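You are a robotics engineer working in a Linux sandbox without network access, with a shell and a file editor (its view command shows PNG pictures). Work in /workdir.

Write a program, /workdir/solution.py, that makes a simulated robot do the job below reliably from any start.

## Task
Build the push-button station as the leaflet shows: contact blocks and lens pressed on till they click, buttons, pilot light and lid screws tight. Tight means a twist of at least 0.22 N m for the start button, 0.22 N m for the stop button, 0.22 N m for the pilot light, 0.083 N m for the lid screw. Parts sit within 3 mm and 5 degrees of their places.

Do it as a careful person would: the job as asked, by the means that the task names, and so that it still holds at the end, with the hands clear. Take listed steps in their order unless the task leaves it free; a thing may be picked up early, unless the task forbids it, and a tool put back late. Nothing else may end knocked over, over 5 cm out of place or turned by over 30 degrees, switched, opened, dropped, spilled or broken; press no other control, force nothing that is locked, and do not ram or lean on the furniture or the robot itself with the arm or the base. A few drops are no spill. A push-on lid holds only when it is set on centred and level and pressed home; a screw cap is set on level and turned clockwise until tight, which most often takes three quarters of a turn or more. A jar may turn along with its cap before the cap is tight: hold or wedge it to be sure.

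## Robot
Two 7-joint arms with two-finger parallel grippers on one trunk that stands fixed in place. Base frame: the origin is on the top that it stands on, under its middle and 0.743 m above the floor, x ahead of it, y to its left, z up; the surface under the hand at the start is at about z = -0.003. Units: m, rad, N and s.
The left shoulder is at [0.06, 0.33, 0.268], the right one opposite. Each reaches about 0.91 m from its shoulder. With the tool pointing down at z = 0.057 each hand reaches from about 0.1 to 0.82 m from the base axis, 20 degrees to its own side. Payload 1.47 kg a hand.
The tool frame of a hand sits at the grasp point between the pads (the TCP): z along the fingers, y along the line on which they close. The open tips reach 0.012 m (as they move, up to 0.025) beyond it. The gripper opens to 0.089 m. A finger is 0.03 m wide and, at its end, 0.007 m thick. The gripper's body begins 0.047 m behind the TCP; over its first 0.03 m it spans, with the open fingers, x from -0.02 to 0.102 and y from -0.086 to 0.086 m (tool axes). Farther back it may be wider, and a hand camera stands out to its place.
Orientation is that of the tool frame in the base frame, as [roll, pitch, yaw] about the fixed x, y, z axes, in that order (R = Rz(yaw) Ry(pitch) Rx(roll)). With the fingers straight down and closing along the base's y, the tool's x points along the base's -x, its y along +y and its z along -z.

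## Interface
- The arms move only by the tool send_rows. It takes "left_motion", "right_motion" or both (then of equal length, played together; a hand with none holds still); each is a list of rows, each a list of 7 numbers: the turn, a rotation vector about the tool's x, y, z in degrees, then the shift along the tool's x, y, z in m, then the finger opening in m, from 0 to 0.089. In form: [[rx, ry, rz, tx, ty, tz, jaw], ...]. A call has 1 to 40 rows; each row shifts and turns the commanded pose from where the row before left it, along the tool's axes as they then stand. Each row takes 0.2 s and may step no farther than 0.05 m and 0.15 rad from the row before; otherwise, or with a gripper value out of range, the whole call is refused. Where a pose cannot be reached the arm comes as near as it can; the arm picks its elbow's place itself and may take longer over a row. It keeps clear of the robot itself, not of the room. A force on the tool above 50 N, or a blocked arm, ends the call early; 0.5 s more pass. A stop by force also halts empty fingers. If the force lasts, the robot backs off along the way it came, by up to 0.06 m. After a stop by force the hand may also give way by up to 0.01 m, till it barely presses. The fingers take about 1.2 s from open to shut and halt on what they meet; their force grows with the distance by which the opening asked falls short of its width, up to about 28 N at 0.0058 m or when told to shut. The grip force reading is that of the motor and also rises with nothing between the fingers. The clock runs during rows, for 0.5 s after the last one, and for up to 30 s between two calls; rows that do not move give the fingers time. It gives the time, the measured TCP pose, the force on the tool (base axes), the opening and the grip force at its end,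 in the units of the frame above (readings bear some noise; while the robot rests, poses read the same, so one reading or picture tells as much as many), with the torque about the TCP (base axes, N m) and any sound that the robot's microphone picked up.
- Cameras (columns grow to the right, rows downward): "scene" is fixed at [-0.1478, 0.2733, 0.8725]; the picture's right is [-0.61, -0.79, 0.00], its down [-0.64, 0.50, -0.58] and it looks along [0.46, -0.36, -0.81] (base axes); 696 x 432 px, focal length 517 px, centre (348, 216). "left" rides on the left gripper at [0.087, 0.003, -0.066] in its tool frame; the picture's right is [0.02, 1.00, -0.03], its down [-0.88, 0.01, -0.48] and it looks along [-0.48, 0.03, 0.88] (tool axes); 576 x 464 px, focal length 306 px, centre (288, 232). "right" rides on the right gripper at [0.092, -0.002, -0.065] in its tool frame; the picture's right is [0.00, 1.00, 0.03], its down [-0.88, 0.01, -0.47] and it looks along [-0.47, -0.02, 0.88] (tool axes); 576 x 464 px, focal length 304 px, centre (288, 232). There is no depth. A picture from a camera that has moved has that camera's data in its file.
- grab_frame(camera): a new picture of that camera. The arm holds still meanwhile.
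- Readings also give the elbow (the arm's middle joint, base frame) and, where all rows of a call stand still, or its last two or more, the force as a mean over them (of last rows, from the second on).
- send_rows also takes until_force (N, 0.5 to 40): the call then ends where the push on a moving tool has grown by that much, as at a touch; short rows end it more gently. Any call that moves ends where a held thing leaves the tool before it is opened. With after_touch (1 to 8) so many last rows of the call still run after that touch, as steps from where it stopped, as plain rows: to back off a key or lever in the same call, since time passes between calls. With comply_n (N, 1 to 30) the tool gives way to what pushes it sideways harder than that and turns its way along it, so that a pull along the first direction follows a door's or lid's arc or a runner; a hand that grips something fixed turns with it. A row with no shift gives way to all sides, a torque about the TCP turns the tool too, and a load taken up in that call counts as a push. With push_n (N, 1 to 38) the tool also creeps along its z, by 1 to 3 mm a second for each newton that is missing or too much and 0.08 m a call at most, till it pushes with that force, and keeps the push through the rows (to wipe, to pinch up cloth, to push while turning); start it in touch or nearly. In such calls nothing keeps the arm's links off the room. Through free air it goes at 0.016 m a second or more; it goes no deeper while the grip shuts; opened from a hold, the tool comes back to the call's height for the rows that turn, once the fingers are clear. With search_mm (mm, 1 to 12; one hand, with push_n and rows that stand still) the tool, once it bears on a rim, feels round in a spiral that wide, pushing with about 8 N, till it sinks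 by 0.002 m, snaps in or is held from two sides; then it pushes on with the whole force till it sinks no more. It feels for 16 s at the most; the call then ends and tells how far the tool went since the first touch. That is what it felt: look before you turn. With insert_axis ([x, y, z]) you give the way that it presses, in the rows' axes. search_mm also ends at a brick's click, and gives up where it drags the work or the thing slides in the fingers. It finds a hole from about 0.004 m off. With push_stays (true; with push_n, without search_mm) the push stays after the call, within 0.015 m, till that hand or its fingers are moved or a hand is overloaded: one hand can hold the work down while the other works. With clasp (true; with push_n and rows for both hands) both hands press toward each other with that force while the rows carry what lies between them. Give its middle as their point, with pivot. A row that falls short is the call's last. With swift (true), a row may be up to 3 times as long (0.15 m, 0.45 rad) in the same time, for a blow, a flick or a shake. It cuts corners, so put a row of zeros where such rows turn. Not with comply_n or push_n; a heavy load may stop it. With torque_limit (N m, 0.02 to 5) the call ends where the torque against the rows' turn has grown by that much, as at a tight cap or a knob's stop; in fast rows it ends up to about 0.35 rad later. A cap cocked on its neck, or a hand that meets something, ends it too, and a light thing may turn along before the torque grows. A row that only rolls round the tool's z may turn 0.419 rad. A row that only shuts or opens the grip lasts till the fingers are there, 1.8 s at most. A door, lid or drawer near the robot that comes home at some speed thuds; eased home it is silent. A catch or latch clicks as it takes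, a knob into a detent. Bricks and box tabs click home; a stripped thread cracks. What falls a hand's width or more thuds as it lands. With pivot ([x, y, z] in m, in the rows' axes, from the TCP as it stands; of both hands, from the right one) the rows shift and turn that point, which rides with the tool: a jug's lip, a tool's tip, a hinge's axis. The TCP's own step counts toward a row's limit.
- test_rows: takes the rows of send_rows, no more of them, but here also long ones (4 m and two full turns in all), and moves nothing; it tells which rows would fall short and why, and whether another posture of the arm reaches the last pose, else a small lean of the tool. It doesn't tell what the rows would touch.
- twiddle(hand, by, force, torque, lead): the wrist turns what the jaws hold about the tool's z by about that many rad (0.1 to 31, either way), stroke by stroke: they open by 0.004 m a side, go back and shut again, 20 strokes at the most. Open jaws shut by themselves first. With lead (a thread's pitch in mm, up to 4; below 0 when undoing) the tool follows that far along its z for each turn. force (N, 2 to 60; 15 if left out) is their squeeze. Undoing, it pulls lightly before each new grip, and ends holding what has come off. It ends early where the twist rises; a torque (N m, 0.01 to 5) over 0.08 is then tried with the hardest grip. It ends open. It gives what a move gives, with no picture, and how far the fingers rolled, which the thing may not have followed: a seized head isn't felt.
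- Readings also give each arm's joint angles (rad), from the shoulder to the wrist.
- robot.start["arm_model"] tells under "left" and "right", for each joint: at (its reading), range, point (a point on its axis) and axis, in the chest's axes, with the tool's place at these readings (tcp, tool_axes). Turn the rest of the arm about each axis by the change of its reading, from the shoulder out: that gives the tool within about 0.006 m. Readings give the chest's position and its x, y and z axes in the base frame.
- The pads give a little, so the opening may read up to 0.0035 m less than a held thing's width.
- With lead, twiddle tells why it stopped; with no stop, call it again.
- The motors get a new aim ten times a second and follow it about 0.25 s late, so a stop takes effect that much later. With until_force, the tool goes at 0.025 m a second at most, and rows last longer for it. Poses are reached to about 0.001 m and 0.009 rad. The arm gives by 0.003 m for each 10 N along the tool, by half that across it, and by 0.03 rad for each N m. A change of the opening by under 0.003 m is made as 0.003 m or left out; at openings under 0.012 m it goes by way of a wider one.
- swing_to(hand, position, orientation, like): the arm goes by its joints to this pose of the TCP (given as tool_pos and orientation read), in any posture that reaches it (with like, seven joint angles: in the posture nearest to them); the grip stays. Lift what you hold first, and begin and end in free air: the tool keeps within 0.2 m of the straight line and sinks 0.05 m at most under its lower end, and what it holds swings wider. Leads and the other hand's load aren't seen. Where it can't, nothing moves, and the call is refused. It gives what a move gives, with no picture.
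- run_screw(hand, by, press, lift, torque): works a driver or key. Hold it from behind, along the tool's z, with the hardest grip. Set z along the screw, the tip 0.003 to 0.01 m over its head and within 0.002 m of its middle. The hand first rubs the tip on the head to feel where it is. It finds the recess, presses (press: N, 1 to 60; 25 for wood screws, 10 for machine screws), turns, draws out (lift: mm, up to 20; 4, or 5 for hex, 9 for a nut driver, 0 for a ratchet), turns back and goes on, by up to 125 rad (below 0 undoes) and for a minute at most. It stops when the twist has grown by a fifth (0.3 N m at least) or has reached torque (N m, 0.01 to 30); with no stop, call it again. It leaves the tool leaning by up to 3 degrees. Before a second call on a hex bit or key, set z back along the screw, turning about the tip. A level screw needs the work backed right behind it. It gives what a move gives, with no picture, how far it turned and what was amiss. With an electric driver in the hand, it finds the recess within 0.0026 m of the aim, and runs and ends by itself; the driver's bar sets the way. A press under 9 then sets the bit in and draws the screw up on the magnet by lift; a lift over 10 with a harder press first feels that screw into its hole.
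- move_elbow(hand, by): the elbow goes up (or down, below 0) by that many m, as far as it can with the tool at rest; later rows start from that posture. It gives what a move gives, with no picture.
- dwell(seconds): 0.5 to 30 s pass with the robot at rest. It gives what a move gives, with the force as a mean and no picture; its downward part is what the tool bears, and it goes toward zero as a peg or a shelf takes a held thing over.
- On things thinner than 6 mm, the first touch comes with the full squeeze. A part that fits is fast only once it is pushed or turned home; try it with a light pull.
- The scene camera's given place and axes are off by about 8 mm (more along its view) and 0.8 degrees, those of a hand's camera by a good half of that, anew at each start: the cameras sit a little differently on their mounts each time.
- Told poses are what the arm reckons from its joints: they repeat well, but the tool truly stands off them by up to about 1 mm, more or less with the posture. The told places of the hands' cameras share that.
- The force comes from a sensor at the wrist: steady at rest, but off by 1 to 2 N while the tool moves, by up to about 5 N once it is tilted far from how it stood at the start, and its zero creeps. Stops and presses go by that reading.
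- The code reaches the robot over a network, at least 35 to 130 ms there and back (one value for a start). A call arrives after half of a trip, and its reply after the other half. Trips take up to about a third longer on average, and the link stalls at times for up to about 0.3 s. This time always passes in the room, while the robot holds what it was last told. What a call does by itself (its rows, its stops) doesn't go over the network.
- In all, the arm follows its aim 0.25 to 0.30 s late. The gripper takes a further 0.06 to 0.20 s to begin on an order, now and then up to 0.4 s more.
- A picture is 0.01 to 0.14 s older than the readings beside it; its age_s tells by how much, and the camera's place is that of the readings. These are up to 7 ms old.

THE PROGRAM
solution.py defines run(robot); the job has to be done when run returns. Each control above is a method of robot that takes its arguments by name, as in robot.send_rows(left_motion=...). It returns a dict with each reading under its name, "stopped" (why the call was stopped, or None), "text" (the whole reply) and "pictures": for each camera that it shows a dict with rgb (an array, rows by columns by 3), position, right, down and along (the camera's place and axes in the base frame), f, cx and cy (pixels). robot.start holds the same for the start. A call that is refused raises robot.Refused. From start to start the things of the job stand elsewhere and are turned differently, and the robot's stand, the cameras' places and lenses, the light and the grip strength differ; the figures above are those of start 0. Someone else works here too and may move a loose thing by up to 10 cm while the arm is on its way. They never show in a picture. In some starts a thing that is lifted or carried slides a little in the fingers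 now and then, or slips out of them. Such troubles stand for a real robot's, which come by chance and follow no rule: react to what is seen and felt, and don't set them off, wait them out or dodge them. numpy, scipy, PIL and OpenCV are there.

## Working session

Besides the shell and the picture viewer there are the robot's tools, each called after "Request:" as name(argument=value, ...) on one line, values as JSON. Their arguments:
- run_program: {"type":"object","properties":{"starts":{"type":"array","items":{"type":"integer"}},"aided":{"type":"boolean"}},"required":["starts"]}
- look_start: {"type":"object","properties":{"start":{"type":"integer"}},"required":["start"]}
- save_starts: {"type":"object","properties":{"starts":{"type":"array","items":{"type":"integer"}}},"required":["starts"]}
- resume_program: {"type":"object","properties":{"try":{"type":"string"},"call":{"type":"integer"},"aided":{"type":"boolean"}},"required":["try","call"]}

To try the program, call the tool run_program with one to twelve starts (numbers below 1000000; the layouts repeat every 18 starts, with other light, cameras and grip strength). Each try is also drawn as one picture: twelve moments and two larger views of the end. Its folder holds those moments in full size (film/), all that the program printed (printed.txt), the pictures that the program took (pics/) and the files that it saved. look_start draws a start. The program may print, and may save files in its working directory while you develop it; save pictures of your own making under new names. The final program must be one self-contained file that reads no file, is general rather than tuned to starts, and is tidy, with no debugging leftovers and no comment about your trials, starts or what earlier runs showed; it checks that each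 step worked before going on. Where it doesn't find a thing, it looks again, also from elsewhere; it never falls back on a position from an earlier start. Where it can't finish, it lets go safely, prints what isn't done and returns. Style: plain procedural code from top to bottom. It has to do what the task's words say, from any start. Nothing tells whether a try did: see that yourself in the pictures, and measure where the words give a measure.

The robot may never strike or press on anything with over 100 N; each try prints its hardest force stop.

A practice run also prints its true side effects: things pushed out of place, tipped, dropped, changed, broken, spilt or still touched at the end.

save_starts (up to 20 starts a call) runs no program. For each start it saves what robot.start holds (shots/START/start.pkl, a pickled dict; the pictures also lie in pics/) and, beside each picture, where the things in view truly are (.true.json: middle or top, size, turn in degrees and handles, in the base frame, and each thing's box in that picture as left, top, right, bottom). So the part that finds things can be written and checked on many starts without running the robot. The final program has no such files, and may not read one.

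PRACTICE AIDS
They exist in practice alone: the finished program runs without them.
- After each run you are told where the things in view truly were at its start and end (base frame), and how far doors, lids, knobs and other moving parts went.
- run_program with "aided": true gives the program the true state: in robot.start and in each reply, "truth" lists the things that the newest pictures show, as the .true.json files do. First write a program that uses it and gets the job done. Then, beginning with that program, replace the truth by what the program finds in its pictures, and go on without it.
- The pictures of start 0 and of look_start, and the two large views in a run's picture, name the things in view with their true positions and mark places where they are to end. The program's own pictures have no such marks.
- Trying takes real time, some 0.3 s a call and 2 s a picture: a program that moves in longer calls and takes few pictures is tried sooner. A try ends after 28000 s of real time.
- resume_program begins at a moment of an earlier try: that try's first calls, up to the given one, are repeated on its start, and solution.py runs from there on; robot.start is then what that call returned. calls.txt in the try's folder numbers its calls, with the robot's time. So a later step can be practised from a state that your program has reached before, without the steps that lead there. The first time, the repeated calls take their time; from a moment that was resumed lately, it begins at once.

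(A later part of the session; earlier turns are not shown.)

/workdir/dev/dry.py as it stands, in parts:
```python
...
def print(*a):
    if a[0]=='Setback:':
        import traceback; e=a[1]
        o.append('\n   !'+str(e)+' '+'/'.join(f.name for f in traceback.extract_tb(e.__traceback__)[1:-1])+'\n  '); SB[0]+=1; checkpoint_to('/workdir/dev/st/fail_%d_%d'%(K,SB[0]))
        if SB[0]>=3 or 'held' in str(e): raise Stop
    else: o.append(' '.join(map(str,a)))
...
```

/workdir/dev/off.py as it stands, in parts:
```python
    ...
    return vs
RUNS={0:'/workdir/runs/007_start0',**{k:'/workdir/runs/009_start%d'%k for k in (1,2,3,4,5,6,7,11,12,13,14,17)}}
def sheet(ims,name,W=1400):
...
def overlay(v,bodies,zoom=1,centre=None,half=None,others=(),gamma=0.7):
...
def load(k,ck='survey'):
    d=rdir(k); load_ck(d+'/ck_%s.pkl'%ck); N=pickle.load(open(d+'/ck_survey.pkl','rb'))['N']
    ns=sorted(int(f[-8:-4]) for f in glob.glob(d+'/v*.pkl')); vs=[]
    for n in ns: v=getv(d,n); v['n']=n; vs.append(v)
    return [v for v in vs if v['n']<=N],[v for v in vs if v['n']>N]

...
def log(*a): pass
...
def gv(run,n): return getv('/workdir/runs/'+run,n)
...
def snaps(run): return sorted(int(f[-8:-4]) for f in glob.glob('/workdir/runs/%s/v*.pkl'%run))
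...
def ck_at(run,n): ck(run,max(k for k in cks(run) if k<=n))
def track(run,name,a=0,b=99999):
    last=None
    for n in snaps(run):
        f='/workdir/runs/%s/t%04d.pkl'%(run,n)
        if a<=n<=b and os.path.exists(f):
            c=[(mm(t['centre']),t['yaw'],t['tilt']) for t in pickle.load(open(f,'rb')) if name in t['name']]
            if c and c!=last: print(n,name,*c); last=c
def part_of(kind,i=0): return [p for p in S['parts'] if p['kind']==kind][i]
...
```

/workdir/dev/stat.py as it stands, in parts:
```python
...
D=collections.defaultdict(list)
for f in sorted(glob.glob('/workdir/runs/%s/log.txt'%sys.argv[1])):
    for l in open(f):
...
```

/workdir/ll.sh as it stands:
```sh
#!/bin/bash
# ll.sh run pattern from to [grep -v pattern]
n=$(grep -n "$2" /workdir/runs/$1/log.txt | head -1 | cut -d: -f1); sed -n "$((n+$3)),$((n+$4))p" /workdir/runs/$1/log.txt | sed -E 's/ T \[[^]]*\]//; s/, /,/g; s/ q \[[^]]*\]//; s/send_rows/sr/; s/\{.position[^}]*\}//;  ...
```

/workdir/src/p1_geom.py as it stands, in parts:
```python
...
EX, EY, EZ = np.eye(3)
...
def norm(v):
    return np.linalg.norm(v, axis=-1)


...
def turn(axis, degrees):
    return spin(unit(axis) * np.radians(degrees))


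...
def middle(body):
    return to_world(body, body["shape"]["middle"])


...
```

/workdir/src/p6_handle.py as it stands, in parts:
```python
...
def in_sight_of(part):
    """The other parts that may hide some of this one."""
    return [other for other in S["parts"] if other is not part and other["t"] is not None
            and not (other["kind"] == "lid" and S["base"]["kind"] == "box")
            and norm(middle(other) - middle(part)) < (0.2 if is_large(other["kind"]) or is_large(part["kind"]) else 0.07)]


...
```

```bash
cd /workdir && grep -n "skew\|^==\|wring" runs/054_start107/log.txt | sed -n '14,70p' | cut -c1-150; W=140 ./ll.sh 054_start107 "Setback: the stop button did not go in" -62 0 "grab_frame\|refit"
```

```text
749:== place_station  cpu 169
751:== install lid cpu 169
788:== install green plate cpu 171
817:== install red plate cpu 174
847:== install white plate cpu 174
882:== install start button cpu 178
916:== install pilot button cpu 180
950:== tighten_button start button cpu 183
964:   # skew green plate 1.1 true [1.0]
1019:   # wring 0.44
1025:   # skew green plate -0.2 true [0.0]
1027:== tighten_button pilot button cpu 185
1052:   # skew white plate 1.8 true [2.0]
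1109:   # wring 0.49
1115:   # skew white plate 1.9 true [2.0]
1123:== install stop button cpu 187
1268:== install stop button cpu 225
1329:== tighten_button stop button cpu 229
1350:   # skew red plate -0.0 true [-2.0]
1381:   # wring 0.15
1406:   # wring 0.03
1431:   # wring 0.04
1437:== tighten_button stop button cpu 231
1460:   # skew red plate -0.0 true [-39.0]
1487:   # wring 0.33
1493:   # skew red plate -0.0 true [-40.0]
1501:== install screw cpu 233
1511:== install screw cpu 233
1543:== install screw cpu 239
1600:== tighten_screws  cpu 245
1792:   # wring 0.15
1954:   # wring 0.14
1985:== install lens cpu 254
2019:== park  cpu 268
910 sr l 3 [451.5,24.9,98.9] F [-0.9,0.0,0.5] w 0.0388 g 26.9
911 sr l 1 [451.7,24.4,116.3] F [-0.6,0.0,0.5] w 0.0388 g 27.3
912 swing_to l 0  [334.3,83.9,143.4] F [-0.4,0.0,0.3] w 0.0388 g 27.4
913 snap left 1839
   # inhand stop button [-0.0,0.1,-0.0] [0.1,-0.4,0.0] 0.35
914 sr l 1 [334.8,83.3,126.8] F [-0.6,0.1,0.2] w 0.0388 g 27.5
915 sr l 2 {uf7.0} [335.2,83.4,116.1] F [-0.7,0.0,1.9] w 0.0388 g 27.2
916 sr l 14 {uf4.0} [335.2,83.4,116.1] F [-0.9,0.3,1.8] w 0.0388 g 27.2 @4 TOUCH
   # over stop button [-0.2,0.4,15.7] 
   # over stop button [-0.2,0.4,15.7] 
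917 sr l 1 [335.0,83.4,118.9] F [-0.8,-0.1,0.5] w 0.0388 g 27.2
918 sr l 1 {uf7.0} [335.3,83.1,116.1] F [-0.8,-0.1,1.2] w 0.0388 g 27.2
919 sr l 14 {uf4.0} [335.1,83.6,116.1] F [-0.7,0.1,1.8] w 0.0388 g 26.7 @4 TOUCH
   # over stop button [-0.0,0.5,15.7] 
   # over stop button [-0.0,0.5,15.7] 
920 sr l 1 [335.2,83.9,118.7] F [-0.7,0.3,0.4] w 0.0388 g 27.3
921 sr l 1 {uf7.0} [333.8,83.8,115.9] F [-1.1,-0.3,1.4] w 0.0388 g 27.1
922 sr l 14 {uf4.0} [333.8,83.9,115.9] F [-1.0,0.1,1.6] w 0.0388 g 27.4 @4 TOUCH
   # over stop button [-0.3,-1.0,15.5] 
   # over stop button [-0.3,-1.0,15.5] 
923 sr l 1 [333.0,83.3,118.8] F [-0.6,0.3,0.3] w 0.0388 g 26.8
924 sr l 1 [334.3,84.0,143.9] F [-0.7,-0.1,0.8] w 0.0388 g 27.3
925 snap left 1854
   # inhand stop button [-0.0,0.0,-0.0] [0.0,0.2,-0.0] 0.3
926 sr l 1 [335.2,83.5,127.3] F [-0.8,-0.1,0.9] w 0.0388 g 27.1
927 sr l 2 {uf7.0} [335.4,82.4,116.0] F [-1.1,0.3,2.4] w 0.0388 g 26.8
928 sr l 14 {uf4.0} [335.3,82.5,116.0] F [-1.1,0.2,1.7] w 0.0388 g 27.3 @3 TOUCH
   # over stop button [0.8,0.7,15.6] 
   # over stop button [0.8,0.7,15.6] 
929 sr l 1 [335.3,82.6,118.8] F [-0.6,0.0,0.3] w 0.0388 g 27.3
930 sr l 1 {uf7.0} [334.6,84.2,115.9] F [-0.8,-0.1,1.5] w 0.0388 g 26.8
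931 sr l 14 {uf4.0} [334.7,84.2,115.9] F [-1.1,0.0,1.4] w 0.0388 g 27.2 @3 TOUCH
   # over stop button [-0.6,-0.2,15.6] 
   # over stop button [-0.6,-0.2,15.6] 
932 sr l 1 [334.6,84.3,119.1] F [-0.9,-0.1,0.4] w 0.0388 g 27.4
933 sr l 1 {uf7.0} [334.2,82.5,116.1] F [-0.9,0.0,1.6] w 0.0388 g 27.5
934 sr l 14 {uf4.0} [334.3,82.6,116.1] F [-0.9,0.1,1.4] w 0.0388 g 27.4 @3 TOUCH
   # over stop button [1.0,-0.2,15.7] 
   # over stop button [1.0,-0.2,15.7] 
935 sr l 1 [334.2,82.9,119.0] F [-1.1,0.0,0.6] w 0.0388 g 27.6
936 sr l 1 [334.0,84.2,143.4] F [-0.6,0.2,0.7] w 0.0388 g 27.2
937 snap left 1872
   # inhand stop button [0.0,0.1,0.0] [0.0,-0.5,-0.0] 0.33
938 sr l 1 [334.3,83.4,126.7] F [-1.0,-0.1,0.6] w 0.0388 g 27.2
939 sr l 2 {uf7.0} [336.3,83.4,115.9] F [-0.6,-0.4,1.5] w 0.0388 g 27.1
940 sr l 14 {uf4.0} [336.3,83.5,115.9] F [-0.8,-0.1,1.5] w 0.0388 g 27.4 @3 TOUCH
   # over stop button [-0.3,1.5,15.6] 
   # over stop button [-0.3,1.5,15.6] 
941 sr l 1 [335.8,84.0,119.2] F [-0.8,-0.2,0.4] w 0.0388 g 27.0
942 sr l 1 {uf7.0} [333.3,84.4,116.1] F [-0.6,-0.3,0.8] w 0.0388 g 27.4
943 sr l 14 {uf4.0} [333.6,84.2,116.0] F [-0.8,-0.4,1.5] w 0.0388 g 27.5 @3 TOUCH
   # over stop button [-0.2,-1.2,15.7] 
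   # over stop button [-0.2,-1.2,15.7] 
944 sr l 1 [333.6,84.4,118.8] F [-0.7,-0.1,0.3] w 0.0388 g 27.1
945 sr l 1 {uf7.0} [334.8,82.3,116.1] F [-0.6,0.0,1.4] w 0.0388 g 27.0
946 sr l 14 {uf4.0} [334.8,82.3,116.1] F [-0.7,-0.1,1.5] w 0.0388 g 27.2 @3 TOUCH
   # over stop button [1.2,0.4,15.8] 
   # over stop button [1.2,0.4,15.8] 
947 sr l 1 [334.7,82.4,118.9] F [-0.7,-0.3,0.5] w 0.0388 g 27.7
!! Setback: the stop button did not go in
```

```bash
cd /workdir && export OMP_NUM_THREADS=1 OPENBLAS_NUM_THREADS=1; cat > dev/x1.py <<'E'
exec(open('/workdir/dev/off.py').read())
run='054_start107'
track(run,'red legend',600,1200); track(run,'stop button',880,1200); track(run,'box lid',600,1200)
print([n for n in snaps(run) if 600<n<1150])
E
python3 dev/x1.py
```

```text
603 red legend ([206.0, -24.0, -1.0], 157.0, 0)
612 red legend ([327.0, 85.0, 104.0], -104.0, 0)
618 red legend ([327.0, 84.0, 59.0], -104.0, 0)
665 red legend ([327.0, 84.0, 59.0], -105.0, 0)
688 red legend ([326.0, 85.0, 59.0], -105.0, 0)
697 red legend ([324.0, 88.0, 62.0], -105.0, 6)
756 red legend ([324.0, 88.0, 62.0], -105.0, 5)
837 red legend ([324.0, 88.0, 62.0], -106.0, 5)
925 red legend ([324.0, 90.0, 61.0], -105.0, 1)
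991 red legend ([326.0, 89.0, 61.0], -107.0, 1)
1099 red legend ([331.0, 91.0, 60.0], -144.0, 2)
1138 red legend ([331.0, 91.0, 60.0], -145.0, 2)
1170 red legend ([331.0, 92.0, 60.0], -144.0, 2)
884 stop button ([432.0, -70.0, 14.0], 9.0, 80)
894 stop button ([452.0, 25.0, 60.0], -85.0, 1)
899 stop button ([452.0, 25.0, 22.0], -85.0, 0)
913 stop button ([335.0, 83.0, 117.0], -130.0, 0)
937 stop button ([334.0, 84.0, 116.0], -130.0, 0)
950 stop button ([453.0, 25.0, 62.0], -85.0, 1)
955 stop button ([453.0, 25.0, 22.0], -85.0, 0)
973 stop button ([336.0, 84.0, 116.0], -75.0, 0)
991 stop button ([335.0, 84.0, 75.0], -15.0, 0)
1007 stop button ([335.0, 84.0, 75.0], -14.0, 0)
1099 stop button ([335.0, 85.0, 73.0], 58.0, 0)
1138 stop button ([335.0, 85.0, 73.0], -71.0, 0)
1170 stop button ([335.0, 86.0, 73.0], -71.0, 0)
603 box lid ([330.0, 83.0, 41.0], -104.0, 0)
688 box lid ([329.0, 84.0, 41.0], -104.0, 0)
697 box lid ([330.0, 84.0, 41.0], -104.0, 1)
756 box lid ([330.0, 84.0, 41.0], -105.0, 0)
837 box lid ([331.0, 84.0, 41.0], -105.0, 0)
991 box lid ([331.0, 85.0, 41.0], -105.0, 0)
1099 box lid ([331.0, 86.0, 41.0], -105.0, 0)
1170 box lid ([331.0, 87.0, 41.0], -105.0, 0)
[603, 612, 618, 626, 636, 642, 645, 653, 665, 668, 676, 688, 691, 697, 756, 768, 776, 837, 850, 854, 858, 860, 863, 870, 875, 884, 894, 899, 905, 913, 925, 937, 950, 955, 964, 973, 991, 999, 1007, 1099, 1107, 1138, 1149]
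```

```bash
cd /workdir && W=170 ./ll.sh 054_start107 "== tighten_button start button" -6 18; W=170 ./ll.sh 054_start107 "== tighten_button stop button" -22 30
```

```text
687 sr r 3 [319.5,30.0,150.2] F [0.3,-0.5,0.4] w 0.0396 g 0.1
688 snap right 1246
   # over pilot button [-0.9,-0.2,0.3] seen
   # sits pilot button True 1 0.62
   # TRUE [('button box b',[330.0,83.0,25.0],-104.0,0),('pilot light',[320.0,30.0,67.0],35.0,0)]
CHECKPOINT 688
== tighten_button start button cpu 183
689 sr r 3 [306.5,-7.3,110.0] F [0.5,-0.2,0.0] w 0.0396 g 0.0
690 sr r 1 [306.2,-7.4,109.7] F [0.3,-0.1,0.1] w 0.0788 g 0.0
691 snap right 1250
   # refit box [-0.2,0.0,-0.2] 0.1 0.57
692 sr r 7 {uf8} [306.4,-7.8,48.9] F [0.6,-0.3,0.2] w 0.0788 g 0.0
693 sr r 1 [306.5,-7.7,49.0] F [0.4,-0.5,0.3] w 0.0608 g 27.3
   # brace right [93.9,0.0,52.4] 1.16 6 cpu 1.0
694 swing_to l 0  [434.7,487.9,247.2] F [-0.6,0.7,0.7] w 0.0564 g 0.0
695 swing_to l 0  [347.6,136.0,151.8] F [-0.4,0.9,0.7] w 0.0564 g 0.1
696 sr l 1 [347.6,136.0,151.8] F [-0.3,0.8,0.8] w 0.0416 g 0.0
697 snap left 1269
   # refit box [0.5,0.0,0.0] -0.2 0.62
698 sr l 1 {uf7} [347.8,135.9,131.6] F [-0.3,0.6,1.0] w 0.0416 g 0.0
   # skew green plate 1.1 true [1.0]
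699 sr l 4 {uf7.0} [347.7,135.8,95.4] F [-0.4,0.7,0.7] w 0.0416 g 0.1
700 sr l 4 {uf4.0} [347.7,135.7,91.9] F [-0.2,0.7,0.9] w 0.0416 g 0.1
701 sr l 1 [347.8,135.7,92.2] F [-0.9,0.9,1.1] w 0.032 g 28.0
702 sr l 1 [347.8,135.7,92.2] F [-0.9,0.9,1.0] w 0.032 g 27.7
977 sr r 1 [334.9,83.4,118.7] F [-0.7,-0.4,-0.1] w 0.0396 g 27.5
978 sr r 1 {uf7.0} [335.7,83.7,116.3] F [-1.3,-0.2,2.9] w 0.0396 g 27.7
979 sr r 13 {uf4.0} [336.2,83.7,116.2] F [-0.6,-0.4,0.7] w 0.0396 g 27.7 @4 TOUCH
   # over stop button [-0.5,0.8,17.1] 
   # over stop button [-0.5,0.8,17.1] 
980 sr r 1 [334.8,83.0,119.1] F [-0.1,-0.6,-0.2] w 0.0396 g 28.0
981 sr r 1 {uf7.0} [334.0,83.4,114.0] F [-0.3,-0.5,0.1] w 0.0396 g 27.8
982 sr r 13 {uf4.0} [334.3,83.7,103.0] F [-0.7,-0.4,0.7] w 0.0396 g 28.0 @13 TOUCH
   # over stop button [-0.3,-0.6,4.5] 
983 sr r 1 [334.3,83.7,102.9] F [-0.3,-0.3,0.7] w 0.046 g 0.2
984 sr r 7 [334.7,83.5,103.2] F [0.0,-0.6,0.4] w 0.046 g 0.1
985 sr r 1 [334.4,83.5,103.2] F [-0.2,-0.7,0.8] w 0.0388 g 28.3
986 sr r 1 [334.7,84.0,103.1] F [-1.6,-2.4,6.5] w 0.0388 g 27.3
987 sr r 26 {'torque_limit': 0.08} [334.8,84.2,101.8] F [-0.7,-1.9,5.1] w 0.0388 g 27.8
988 sr r 1 [334.8,84.2,101.8] F [0.1,-0.3,0.9] w 0.0388 g 27.7
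989 sr r 1 [334.8,84.1,101.7] F [-0.5,-0.5,0.6] w 0.0464 g 0.0
990 sr r 3 [334.5,83.3,162.1] F [-0.2,-0.7,0.3] w 0.0464 g 0.1
991 snap right 1960
   # over stop button [0.8,0.0,4.2] seen
   # sits stop button True 1 0.33
   # TRUE [('button box b',[331.0,85.0,25.0],-105.0,0),('stop button',[335.0,84.0,75.0],-15.0,0)]
CHECKPOINT 991
== tighten_button stop button cpu 229
992 sr r 7 [333.6,83.2,384.9] F [-0.1,-0.4,0.2] w 0.0464 g 0.0
993 swing_to r 0  [517.9,-427.4,385.7] F [0.0,-0.6,0.1] w 0.0464 g 0.0
994 swing_to r 0  [136.3,-764.0,385.7] F [-0.2,-0.5,0.4] w 0.0464 g 0.0
995 sr r 2 [136.2,-763.1,347.9] F [-0.2,-0.4,0.1] w 0.0464 g 0.0
996 swing_to l 0  [410.5,502.6,214.7] F [-0.7,0.0,1.8] w 0.0484 g 0.1
997 swing_to l 0  [356.4,185.9,115.9] F [-1.0,0.2,2.9] w 0.0484 g 0.0
998 sr l 1 [358.2,185.0,116.3] F [-0.7,0.3,2.9] w 0.0784 g 0.1
999 snap left 1969
   # refit box [-0.4,-0.5,-0.1] -0.0 0.72
1000 sr l 6 {uf8} [357.5,184.5,56.2] F [-0.8,0.0,3.0] w 0.0784 g 0.1
1001 sr l 1 [357.5,184.7,56.2] F [-0.9,0.1,3.2] w 0.0608 g 27.4
   # brace left [-103.6,0.0,59.7] 0.73 16 cpu 1.1
1002 sr r 2 [136.3,-763.2,385.3] F [0.0,-0.2,0.4] w 0.0464 g 0.1
1003 swing_to r 0  [518.8,-424.3,387.4] F [-0.1,0.1,-0.5] w 0.0464 g 0.1
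1004 swing_to r 0  [335.6,83.3,385.9] F [-0.2,-0.4,0.6] w 0.0464 g 0.1
1005 sr r 7 [335.0,83.6,163.1] F [0.0,-0.3,0.7] w 0.0464 g 0.0
1006 sr r 1 [335.2,83.7,164.0] F [0.0,-0.3,0.5] w 0.0496 g 0.1
1007 snap right 1999
   # refit box [-0.1,0.2,0.0] 0.2 0.62
1008 sr r 1 {uf7} [334.3,84.3,142.8] F [-0.3,-0.3,0.5] w 0.0496 g 0.1
   # skew red plate -0.0 true [-2.0]
1009 sr r 4 {uf7.0} [334.6,83.6,105.7] F [-0.1,-0.4,0.4] w 0.0496 g 0.1
1010 sr r 3 {uf4.0} [334.8,84.1,103.6] F [-0.2,-0.5,0.7] w 0.0496 g 0.2
1011 sr r 1 [334.8,84.1,103.7] F [0.2,-0.5,1.3] w 0.0392 g 27.9
1012 sr r 1 [334.8,84.1,103.7] F [0.1,-0.6,0.9] w 0.0392 g 27.6
1013 sr r 1 [334.9,84.3,103.7] F [-1.5,-2.7,6.6] w 0.0392 g 28.2
1014 sr r 8 {'torque_limit': 0.08} [334.9,84.4,103.5] F [-0.2,-0.9,1.1] w 0.0392 g 27.6 @6 the torque grew by the amount asked; the commanded pose is now the measured one
1015 sr r 1 [335.0,84.4,103.5] F [-0.4,-0.9,0.8] w 0.0392 g 28.3
1016 sr r 1 [335.0,84.4,103.5] F [0.0,-0.3,0.3] w 0.0467 g 0.2
1017 sr r 3 [335.1,84.6,103.8] F [0.1,-0.7,0.4] w 0.0467 g 0.2
```

```bash
cd /workdir && export OMP_NUM_THREADS=1 OPENBLAS_NUM_THREADS=1; cat > dev/x1.py <<'E'
exec(open('/workdir/dev/off.py').read())
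run='054_start107'
ims=[]
for n in (688,691,697,863,913,1007,1099,1138):
    ck_at(run,n); v=gv(run,n); p=part_of('red plate')
    ims.append(overlay(v,[p],1.7,middle(p),100,in_sight_of(p)))
sheet(ims,'a')
E
python3 dev/x1.py
```

```text
(no output)
```

View /workdir/v/a.png

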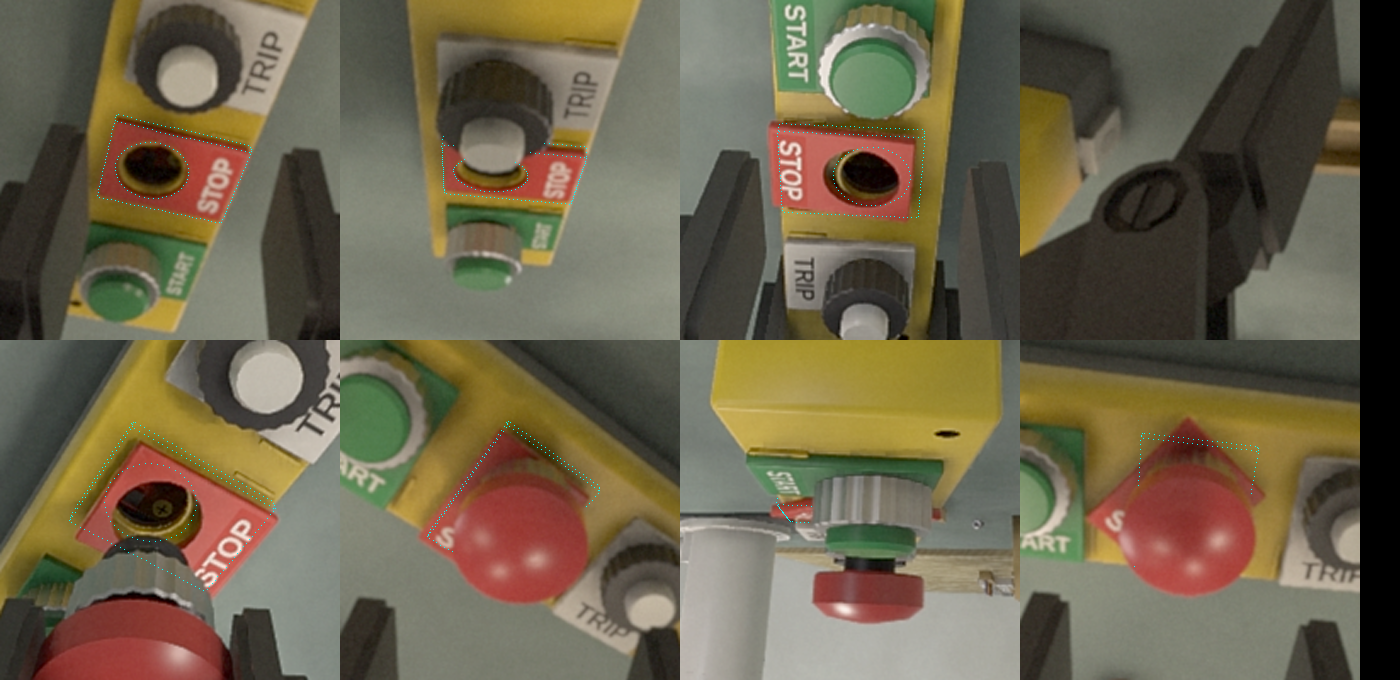

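```bash
cd /workdir && export OMP_NUM_THREADS=1 OPENBLAS_NUM_THREADS=1; ls runs | tr '\n' ' '; cat > dev/x2.py <<'E'
exec(open('/workdir/dev/off.py').read())
import re
for run in sorted(os.listdir('/workdir/runs')):
    if run[:3] not in ('046','047','052','053','054') and run[:3]<'055': continue
    L=open('/workdir/runs/%s/log.txt'%run).read().split('\n'); stage={}; cur=''
    for l in L:
        if l.startswith('=='): cur=l[3:l.index('cpu')].strip()
        m=re.match(r'(\d+) ',l)
        if m: stage[int(m[1])]=cur
    last={}
    for f in sorted(glob.glob('/workdir/runs/%s/t*.pkl'%run)):
        n=int(f[-8:-4])
        T=pickle.load(open(f,'rb')); lid=[t for t in T if 'box lid' in t['name']]
        if not lid: continue
        lid=lid[0]
        for t in T:
            if 'plate' in t['name'] and norm((np.array(t['centre'])-lid['centre'])[:2])<0.07 and 0.01<t['centre'][2]-lid['centre'][2]<0.03:
                d=(np.array(t['centre'])-lid['centre'])@turn(EZ,lid['yaw'])*1000
                c=(int((t['yaw']-lid['yaw']+180)%360-180),t['tilt'],*np.round(d).astype(int).tolist())
                nm=t['name'][0]
                if nm in last and (abs(c[0]-last[nm][1][0])>3 or abs(c[1]-last[nm][1][1])>1 or np.abs(np.subtract(c[2:],last[nm][1][2:])).max()>2):
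                    print(run,nm,last[nm],'->',n,c,'|',stage.get(last[nm][0]),'|',stage.get(n))
                last[nm]=(n,c)
E
python3 dev/x2.py
```

```text
002_start1 003_start0 004_start0 005_start0 006_start14 006_start4 007_start0 008_start0 009_start1 009_start11 009_start12 009_start13 009_start14 009_start17 009_start2 009_start3 009_start4 009_start5 009_start6 009_start7 010_start0 010_start11 011_start0 012_start0 013_start0 014_start0 015_start0 016_start0 017_start0 018_start0 019_start0 020_start0 021_start0 022_start0 023_start0 024_start0 025_start0 026_start0 027_start0 028_start0 029_start0 030_start0 031_start0 032_start0 033_start0 034_start1 034_start2 034_start3 034_start4 034_start5 034_start6 034_start7 034_start8 034_start9 035_start0 035_start10 035_start11 035_start12 035_start13 035_start14 035_start15 035_start16 035_start17 036_start14 037_start0 037_start13 037_start14 037_start8 038_start0 039_start0 039_start1 039_start13 039_start14 039_start8 040_start0 040_start1 040_start13 040_start14 040_start4 040_start8 041_start0 041_start11 041_start13 041_start14 041_start8 042_start0 043_start0 043_start11 043_start13 043_start8 044_start20 044_start22 044_start24 044_start27 045_start18 045_start19 045_start21 045_start23 045_start25 045_start26 045_start28 045_start29 045_start30 045_start31 045_start32 045_start33 046_start34 046_start35 046_start36 046_start37 046_start38 046_start40 046_start44 046_start45 046_start47 046_start48 047_start39 047_start41 047_start42 047_start43 047_start46 047_start49 047_start50 047_start51 047_start58 047_start66 048_start50 049_start51 050_start0 050_start1 050_start15 050_start2 050_start8 050_start9 051_start1 051_start15 051_start8 051_start9 052_start53 052_start54 052_start55 052_start56 052_start61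 052_start62 052_start63 052_start65 052_start68 052_start69 053_start59 053_start67 053_start70 053_start73 053_start74 053_start76 053_start80 053_start83 053_start84 053_start86 054_start100 054_start105 054_start107 054_start90 054_start92 054_start93 054_start94 054_start96 054_start97 054_start99 046_start34 w (628, (1, 5, 53, 5, 20)) -> 642 (0, 0, 52, -3, 18) | install white plate | install white plate
046_start35 w (651, (0, 0, 55, -4, 18)) -> 669 (5, 2, 55, -3, 19) | install start button | install start button
046_start35 g (714, (1, 0, -54, -3, 18)) -> 769 (-3, 0, -55, -4, 18) | tighten_button start button | tighten_button pilot button
046_start35 w (775, (5, 2, 54, -4, 19)) -> 820 (3, 0, 54, -4, 18) | tighten_button pilot button | install stop button
046_start38 r (654, (0, 0, 1, -4, 19)) -> 672 (11, 3, 2, -4, 19) | install start button | install start button
047_start39 r (741, (0, 0, 1, -4, 18)) -> 793 (4, 2, 0, -4, 19) | tighten_button start button | tighten_button pilot button
047_start39 r (918, (4, 2, 1, -3, 19)) -> 929 (0, 0, 1, -2, 18) | tighten_button stop button | tighten_button stop button
047_start43 g (673, (0, 0, -55, -4, 19)) -> 680 (-1, 4, -55, -1, 19) | place_station | place_station
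047_start43 w (673, (1, 0, 55, -4, 19)) -> 680 (-1, 4, 55, -1, 19) | place_station | place_station
047_start43 g (689, (-1, 4, -55, -2, 19)) -> 749 (-2, 0, -55, -3, 19) | tighten_button start button | tighten_button pilot button
047_start43 w (689, (-1, 4, 55, -2, 19)) -> 749 (-1, 0, 54, -3, 19) | tighten_button start button | tighten_button pilot button
047_start58 g (995, (0, 0, -48, -3, 17)) -> 1001 (0, 3, -49, -2, 16) | install screw | install screw
047_start58 r (995, (0, 0, 0, -3, 17)) -> 1001 (0, 3, 0, -2, 16) | install screw | install screw
047_start58 w (995, (0, 0, 49, -3, 17)) -> 1001 (0, 3, 48, -2, 16) | install screw | install screw
047_start58 g (1025, (0, 3, -49, -2, 16)) -> 1034 (0, 0, -48, -3, 17) | install screw | install screw
047_start58 r (1025, (0, 3, 0, -2, 16)) -> 1034 (0, 0, 1, -3, 17) | install screw | install screw
047_start58 w (1025, (0, 3, 48, -2, 16)) -> 1034 (0, 0, 49, -3, 17) | install screw | install screw
052_start61 g (596, (-41, 4, -37, 22, 21)) -> 610 (0, 0, -55, -4, 19) | install green plate | install green plate
052_start62 r (764, (0, 0, -1, -3, 20)) -> 770 (-4, 5, 2, -3, 20) | tighten_button start button | tighten_button start button
052_start62 w (770, (-2, 0, 57, -3, 19)) -> 833 (3, 0, 56, -2, 20) | tighten_button start button | tighten_button pilot button
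052_start62 w (841, (2, 0, 56, -3, 20)) -> 906 (-2, 0, 57, -4, 19) | tighten_button pilot button | install stop button
052_start62 r (950, (-4, 4, 1, -3, 21)) -> 968 (-17, 0, 1, -2, 22) | install stop button | install stop button
052_start62 r (1163, (-14, 0, 1, -2, 22)) -> 1255 (-43, 2, -4, -1, 20) | tighten_button stop button | tighten_button stop button
052_start69 g (1263, (0, 0, -53, -3, 18)) -> 1293 (0, 6, -50, -3, 22) | tighten_screws | tighten_screws
052_start69 r (1263, (0, 0, -1, -3, 18)) -> 1293 (0, 6, 1, -3, 17) | tighten_screws | tighten_screws
052_start69 w (1263, (0, 0, 52, -4, 18)) -> 1293 (0, 6, 54, -2, 12) | tighten_screws | tighten_screws
052_start69 g (1293, (0, 6, -50, -3, 22)) -> 1305 (0, 0, -53, -3, 18) | tighten_screws | tighten_screws
052_start69 r (1293, (0, 6, 1, -3, 17)) -> 1305 (0, 0, -1, -3, 18) | tighten_screws | tighten_screws
052_start69 w (1293, (0, 6, 54, -2, 12)) -> 1305 (0, 0, 52, -3, 18) | tighten_screws | tighten_screws
053_start59 g (786, (0, 0, -48, -3, 17)) -> 869 (-4, 0, -49, -2, 17) | tighten_button start button | tighten_button start button
053_start80 g (751, (0, 0, -57, -3, 20)) -> 763 (-7, 3, -57, -3, 20) | install pilot button | install pilot button
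053_start80 g (784, (-6, 3, -57, -4, 20)) -> 795 (-1, 0, -57, -3, 20) | tighten_button start button | tighten_button start button
054_start107 r (691, (-1, 0, 0, -3, 18)) -> 697 (-1, 6, -2, -7, 21) | tighten_button start button | tighten_button start button
054_start107 r (913, (-1, 5, -2, -8, 21)) -> 925 (0, 1, -4, -8, 20) | install stop button | install stop button
054_start107 r (1007, (-2, 1, -3, -6, 20)) -> 1099 (-39, 2, -5, -1, 19) | tighten_button stop button | tighten_button stop button
054_start94 g (693, (0, 0, -48, -3, 17)) -> 778 (-4, 0, -48, -1, 17) | tighten_button start button | tighten_button start button
054_start97 g (637, (-1, 2, -58, -3, 21)) -> 697 (-11, 2, -56, -2, 20) | tighten_button start button | tighten_button start button
054_start97 g (906, (-11, 3, -56, -2, 20)) -> 917 (-2, 0, -55, -3, 19) | tighten_button start button | tighten_button start button
```

```bash
cd /workdir && sed -n 150,407p src/p4_motion.py
```

```text
    return cloud


# ---------------------------------------------------------------- arms: moves

def lose(part, how):
    """Gives up the step, as the part is no longer where it was thought to be; the base's old place stays barred meanwhile."""
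    part.update(hint=middle(part), t=part["t"] if part is S["base"] else None, seated=False)
    part.pop("held", None)
    raise RuntimeError(f"the {part['kind']} {how}")


def command(control, **arguments):
    """Calls the robot and follows what the hands hold."""
    reply = S["last"] = getattr(S["robot"], control)(**arguments)
    S["heard"] += str(reply.get("heard", ""))
    for part in S["parts"]:
        if "held" in part:
            hold(part["held"], part, *part["in hand"])
            if "left the tool" in str(reply["stopped"]) or reading(part["held"], "width") < part["width"] - 4 * MM:
                lose(part, "slipped out of the fingers")
    return reply


def hold(hand, part, offset, axes):
    """Notes how the part sits in the hand."""
    p, R = tool(hand)
    part.update({"held": hand, "in hand": (offset, axes), "t": p + R @ offset, "R": R @ axes})


def reading(hand, name):
    return np.array(S["last"][f"{hand}_{name}"], float)


def tool(hand):
    return reading(hand, "tool_pos"), Rotation.from_euler("xyz", reading(hand, "orientation")).as_matrix()


def aim(hand):
    """The pose from which the next row starts: the last one asked, unless the free tool reads otherwise."""
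    (p, R), (p0, R0) = tool(hand), S["aim"].get(hand, tool(hand))
    if norm(reading(hand, "force") - S["unloaded"][hand]) > 2.5:
        return p0, R0
    if norm(p - p0) > 1.3 * MM or norm(rotvec(R0.T @ R)) > 0.012:
        return p, R
    return p0 + 0.3 * (p - p0), R0 @ spin(0.3 * rotvec(R0.T @ R))


def send(hand, rows, **options):
    for first in range(0, len(rows), 40):
        motion = [[float(value) for value in row] for row in rows[first:first + 40]]
        reply = command("send_rows", **{f"{hand}_motion": motion}, **options)
        if reply["stopped"] or "push_n" in options:
            S["aim"].pop(hand, None)
        if reply["stopped"]:
            break
    return reply


def hold_still(hand, rows=1, **options):
    return send(hand, [[0] * 6 + [S["jaw"][hand]]] * rows, **options)


def set_jaw(hand, jaw):
    S["jaw"][hand] = float(np.clip(jaw, 0, OPEN))
    hold_still(hand)
    return float(reading(hand, "width"))


def move(hand, p, R=None, step=0.035, **options):
    """Takes the tool along a straight line; falling short of the end counts as a stop."""
    p0, R0 = aim(hand)
    twist = np.zeros(3) if R is None else rotvec(R0.T @ R)
    count = int(np.ceil(max(norm(p - p0) / step, norm(twist) / 0.13, 1)))
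    rows = [[*np.degrees(twist / count), *((p - p0) @ R0 @ spin(twist * k / count) / count), S["jaw"][hand]]
            for k in range(count)]
    S["aim"][hand] = p, R0 if R is None else R
    reply = send(hand, rows, **options)
    if not reply["stopped"] and "out of reach" in reply["text"] and norm(tool(hand)[0] - p) > 4 * MM:
        reply["stopped"] = "out of reach"
    return reply


def line_poses(start, end, gap=0.03):
    twist = rotvec(start[1].T @ end[1])
    shares = np.linspace(0, 1, int(max(norm(end[0] - start[0]) / gap, norm(twist) / 0.25)) + 2)
    return start[0] + np.outer(shares, end[0] - start[0]), start[1] @ spin(np.outer(shares, twist))


def follow(hand, q, start, end):
    """The posture in which a straight move ends, or None where the arm cannot follow it."""
    for p, R in zip(*line_poses(start, end, 0.06)):
        q, miss = inverse(hand, p[None], R[None], q[None], 8)
        q = q[0]
        if miss[0] > MM:
            return None
    return q


def path_clearance(hand, places, axes, cloud):
    """The least room that the gripper and what it holds have along these poses."""
    least = min(clearance(p, R, max(S["jaw"][hand], 0.04), cloud) for p, R in zip(places, axes))
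    for part in S["parts"]:
        if part.get("held") == hand:
            offset, axes_in_hand = part["in hand"]
            points = to_world({**part, "t": offset, "R": axes_in_hand}, part["shape"]["outline"])
            for p, R in zip(places, axes):
                world = points @ R.T + p
                near = cloud[(cloud[:, 2] > world[:, 2].min() - 0.04) & (norm(cloud - p) < 0.2)]
                least = min(least, norm(near[:, None] - world).min(initial=1.0) - 0.008, world[:, 2].min() - S["table"])
    return least


def raised(hand, pose, q, height):
    """The pose lifted to a height: clear of the robot's columns, off the wrist's stop and within the arm's length."""
    p, R, arm = vec(*pose[0][:2], max(pose[0][2], height)), pose[1], S["arm"][hand]
    rise = p[2] - pose[0][2]
    bulge = (p - shoulder(other_hand(hand)) - 0.06 * EX)[:2]
    lack = max(0.23 - from_columns(p), 0.19 - norm(bulge), 0.19 - norm(bulge + 0.06 * R[:2, 0]))
    outs = p + np.clip(lack, 0, rise) * np.array([turn(EZ, azimuth)[:, 0] for azimuth in range(-60, 61, 20)])
    p = outs[np.argmax(from_columns(outs) + 0.3 * outs[:, 0])]
    roll = np.clip(np.clip(q[6], -2.7, 2.7) - q[6], -4 * rise, 4 * rise)
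    wrist = p - 0.25 * R[:, 2] - shoulder(hand)
    excess = norm(wrist[:2]) - np.sqrt(max(0.68 ** 2 - wrist[2] ** 2, 0.01))
    return p - unit(wrist * [1, 1, 0]) * np.clip(excess, 0, rise), R @ spin(roll * arm["axis"][6] @ arm["R"])


def is_clear(hand, start, end, cloud):
    """Whether a straight move has room enough, or at least nearly as much as its ends have."""
    places, axes = line_poses(start, end, 0.015)
    ends = path_clearance(hand, places[[0, -1]], axes[[0, -1]], cloud)
    return path_clearance(hand, places, axes, cloud) >= min(0.02, 0.8 * ends - MM, ends)


def swing_clearance(hand, q0, q1, cloud):
    path = q0 + np.outer(np.linspace(0, 1, int(np.abs(q1 - q0).max() / 0.12) + 4), q1 - q0)
    (places, axes), spines = forward(hand, path)[:2], [spine(hand, q) for q in path[::2]]
    return min(path_clearance(hand, places, axes, cloud), places[:, 2].min() - S["table"] - 0.04,
               *(min(arm_clearance(points, cloud), self_clearance(hand, points) + 0.015) for points in spines))


def work_with(hand):
    """Clears the other hand away and takes over the table's height as this hand reckons it."""
    if S["working"] != hand:
        if not S["brace"]:
            park(S["working"])
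        step = S["level"].get(hand, S["table"]) - S["table"]
        for part in placed():
            part["t"] = part["t"] + EZ * step
        S.update(working=hand, table=S["table"] + step)


def travel(hand, p, R):
    """Takes the hand from free air to a pose in free air, over whatever stands between."""
    work_with(hand)
    arrived = fly(hand, p, R)
    if S["brace"] and not arrived:
        S["avoid"].append((S["brace"]["hand"], *S["brace"]["pose"]))
    need(arrived, f"the {hand} arm did not get through")


def park_pose(hand):
    """Out to the hand's side or, where the wall is near, up beside its shoulder."""
    side, (normal, distance) = np.sign(shoulder(hand)[1]), S["wall"]
    room = distance - shoulder(hand) @ normal - 0.19
    azimuth, out = side * 80, vec(0.44, 0, 0.08)
    if room < max(0.25, turn(EZ, azimuth) @ out @ normal):
        azimuth, out = heading(normal) - side * np.degrees(np.arccos(np.clip(room / 0.26, -1, 1))), vec(0.26, 0, 0.2)
    return shoulder(hand) + turn(EZ, azimuth) @ out, pointing_down(azimuth)


def parked(hand):
    return postures(hand, [park_pose(hand)])[0][0]


def park(hand):
    fly(hand, *park_pose(hand))
    S["resting"] = {side: spine(side, reading(side, "joint angles") if side == hand else parked(side)) for side in HANDS}


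def swing(hand, q, pose=None, splits=3):
    """Goes by the joints to a posture. A wide arc is done in halves, so that the robot does not cut it short."""
    path = np.linspace(reading(hand, "joint angles"), q, 9)
    places, axes = forward(hand, path)[:2]
    chord, pose = np.linspace(places[0], places[-1], 30), pose or (places[-1], axes[-1])
    if not splits or norm(places[:, None] - chord).min(1).max() < 0.12 and places[:, 2].min() > chord[:, 2].min() - 0.035:
        try:
            command("swing_to", hand=hand, position=pose[0].tolist(), like=q.tolist(),
                    orientation=Rotation.from_matrix(pose[1]).as_euler("xyz").tolist())
            S["aim"][hand] = pose
            return not S["last"]["stopped"]
        except S["robot"].Refused:
            splits = min(splits, 1)
    return splits > 0 and swing(hand, path[4], None, splits - 1) and swing(hand, q, pose, splits - 1)


def swing_route(hand, q0, q1, cloud, room, direct):
    """The postures by which the arm gets from one to the other: directly, or drawn in on the way."""
    for share in (1,) if direct else (0.5, 0.7, 0.3):
        via = q0 + share * (q1 - q0)
        if share < 1:
            via[1:6] = -0.45, 0, 2.15, 0, 1.44
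        if swing_clearance(hand, q0, via, cloud) > room and (share == 1 or swing_clearance(hand, via, q1, cloud) > room):
            return [via, q1][share == 1:]
    return []


def goes_straight(hand, pose, q1, cloud):
    """Whether a straight move gets to the pose unhindered, and in about this posture."""
    q = follow(hand, reading(hand, "joint angles"), tool(hand), pose)
    return q is not None and np.abs(q - q1).max() < 0.5 and is_clear(hand, tool(hand), pose, cloud)


def hop(hand, p, R):
    """Goes straight to a near pose, else up, across by the joints and down; it ends where the arm takes another posture."""
    cloud, start, q0 = obstacles(coarse=True), tool(hand), reading(hand, "joint angles")
    q1 = postures(hand, [(p, R)])[0][0]
    if norm(p - start[0]) < 0.15 and norm(rotvec(start[1].T @ R)) < 0.6 and goes_straight(hand, (p, R), q1, cloud):
        return not move(hand, p, R)["stopped"]
    for room, direct, height in itertools.product((0.018, 0.004, 0), (True, False), (0.09, 0.12, 0.15, 0.19, 0.25, 0.32, 0.39)):
        over_start, over_goal = raised(hand, start, q0, S["table"] + height), raised(hand, (p, R), q1, S["table"] + height)
        qa, qb = follow(hand, q0, start, over_start), follow(hand, q1, (p, R), over_goal)
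        qa = q0 if qa is None else qa
        stages = [] if qb is None else swing_route(hand, qa, qb, cloud, room, direct)
        if stages and is_clear(hand, start, over_start, cloud) and is_clear(hand, over_goal, (p, R), cloud):
            if norm(over_start[0] - start[0]) > 5 * MM and move(hand, *over_start)["stopped"]:
                return False
            if np.abs(reading(hand, "joint angles") - qa).max() > 0.45:
                return False
            if not all(swing(hand, q, over_goal if q is stages[-1] else None) for q in stages):
                if S["last"]["stopped"] or not goes_straight(hand, over_goal, qb, cloud) or move(hand, *over_goal)["stopped"]:
                    return False
            return (norm(over_goal[0] - p) < 2 * MM or not move(hand, p, R)["stopped"]) and norm(tool(hand)[0] - p) < 0.01
    return False


def unwind(hand):
    """Swings a contorted arm some of the way to its parking posture; tells whether it moved."""
    q0, cloud = reading(hand, "joint angles"), obstacles(coarse=True)
    tries = q0 + (parked(hand) - q0) * np.clip(np.random.uniform(-0.2, 1.4, (60, 7)), 0, 1)
    room = min(0.01, swing_clearance(hand, q0, q0, cloud) - MM)
    for q in tries[np.argsort(strain(hand, tries))] if strain(hand, q0[None])[0] > 1.5 else ():
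        if swing_clearance(hand, q0, q, cloud) > room:
            swing(hand, q, splits=2)
            if np.abs(reading(hand, "joint angles") - q0).max() > 0.02:
                return True
    return False


def fly(hand, p, R):
    """Gets the hand to the pose by hops, as long as it meets nothing; tells whether it did."""
    for _ in range(5):
        before = S["last"]
        if hop(hand, p, R):
            return True
        if S["last"] is before and not unwind(hand) or "out of reach" not in (S["last"]["stopped"] or "out of reach"):
            break
    return False
```

```bash
cd /workdir && grep -n "FITS\|STEPS" -A7 src/p1_geom.py | sed -n 1,40p; grep -n "^def best_shift" -A22 src/p3_vision.py; grep -n "^def refine" -A26 src/p3_vision.py; grep -n "^def judge" -A26 src/p3_vision.py
```

```text
21:STEPS = ([(f"{colour} block", 26 * k - 65, 4, 3.6) for k, colour in enumerate("green green red red white blue".split())],
22-         [("black grommet", -98.5, -9, 7), ("white grommet", 98.5, -9, 7)],
23-         [("lid", 0, 0, 24.1)],
24-         [("green plate", -52, 4, 58), ("red plate", 0, 4, 58), ("white plate", 52, 4, 58)],
25-         [("start button", -52, 4, 48.7), ("pilot button", 52, 4, 48.7)],
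26-         [("stop button", 0, 4, 48.7)],
27-         [("screw", -90, 19, 44), ("screw", 90, 19, 44)],
28-         [("lens", 52, 4, 73.9)])
--
31:FITS = {"block": (7.4, 3.5, 5.6, 24, 180), "grommet": (17, 0, 2.5, 11, 180), "lid": (31, 0, 2.3, 10, 360),
32-        "plate": (2.5, 0, 1.5, 0.9, 360), "button": (13.3, 5.3, 8.5, 16, 30), "screw": (14, 10.5, 11.5, 7, 15),
33-        "lens": (8, 4, 6, 2, 30)}
34-S = {}
35-
36-
37-def need(condition, complaint):
38-    if not condition:
224:def best_shift(body, views, shifts, blur, others=()):
225-    """The shift after which the body agrees best with the views, and how well."""
226-    score = np.zeros(len(shifts))
227-    for view in views:
228-        points, _, normal = edge_samples(body, view, others, most=120)
229-        colour = colour_scores(view, skin_samples(body, view, others, 80), shifts)
230-        score += (edge_scores(view, points, normal, shifts, blur) + 0.3) * colour
231-    return shifts[score.argmax()], score.max()
232-
233-
234-def rough_mount(hand, views):
235-    """Finds the camera's true seat from where its own fingers stand in the pictures."""
236-    error = np.zeros(6)
237-    for span, step, blur in ((0.012, 0.001, 2.0), (0.0015, 0.0003, 1.0)):
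238-        shifts = lattice(np.diag([1, 1, 1.6]), [span] * 3, step)
239-        score = 0
240-        for view in views:
241-            set_mount(view, error)
242-            points, _, normal = edge_samples(finger_body(view), view, most=200)
243-            score = score + edge_scores(view, points, normal, -shifts @ view["C"].T, blur)
244-        error[:3] += shifts[score.argmax()]
245-    S["mount"][hand] = error
246-
185:def refine(body, views, freedom, others=(), frame=np.eye(3), reaches=(4, 3, 2, 2, 1)):
186-    """A copy of the body fitted to the views; freedom is its leeway along and about the frame's axes."""
187-    body, stiffness, total = dict(body), np.diag(2 / np.square(freedom)), np.zeros(6)
188-    for reach in reaches:
189-        hessian, gradient, centre = stiffness.copy(), -stiffness @ total, middle(body)
190-        for view in views:
191-            points, offset, weight, rate = edge_terms(body, view, reach, others)
192-            jacobian = np.c_[rate @ frame, np.cross(points - centre, rate) @ frame]
193-            hessian += jacobian.T @ (jacobian * weight[:, None])
194-            gradient += jacobian.T @ (weight * offset)
195-        step = np.linalg.solve(hessian, gradient)
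196-        total += step
197-        change = spin(frame @ step[3:])
198-        body["t"], body["R"] = centre + frame @ step[:3] + change @ (body["t"] - centre), change @ body["R"]
199-    return body
200-
201-
202-def judge(body, views, others=()):
203-    """From 0 to 1: how well the body's edges and colours agree with the views."""
204-    marks = [0.0]
205-    for view in views:
206-        weight = edge_terms(body, view, 3, others)[2]
207-        colour = colour_scores(view, skin_samples(body, view, others), np.zeros((1, 3)))[0]
208-        marks.append(weight.sum() / (len(weight) + 3) * colour)
209-    return sum(marks) / max(len(views), 1)
210-
211-
202:def judge(body, views, others=()):
203-    """From 0 to 1: how well the body's edges and colours agree with the views."""
204-    marks = [0.0]
205-    for view in views:
206-        weight = edge_terms(body, view, 3, others)[2]
207-        colour = colour_scores(view, skin_samples(body, view, others), np.zeros((1, 3)))[0]
208-        marks.append(weight.sum() / (len(weight) + 3) * colour)
209-    return sum(marks) / max(len(views), 1)
210-
211-
212-def surround(body, views, colour):
213-    """The share of a thin band round the body's outline that shows this colour."""
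214-    shares = []
215-    for view in views:
216-        mask = np.zeros(view["rgb"].shape[:2], np.uint8)
217-        pixels = np.clip(project(view, to_world(body, body["shape"]["cloud"])), -999, 1999)
218-        cv2.fillConvexPoly(mask, cv2.convexHull(np.int32(pixels + 0.5)), 1)
219-        band = paint(view)[cv2.dilate(mask, disc(7)) > cv2.dilate(mask, disc(4))]
220-        shares.append(np.sum(band & bit(colour) > 0) / (np.sum(band > 0) + 1))
221-    return np.mean(shares)
222-
223-
224-def best_shift(body, views, shifts, blur, others=()):
225-    """The shift after which the body agrees best with the views, and how well."""
226-    score = np.zeros(len(shifts))
227-    for view in views:
228-        points, _, normal = edge_samples(body, view, others, most=120)
```

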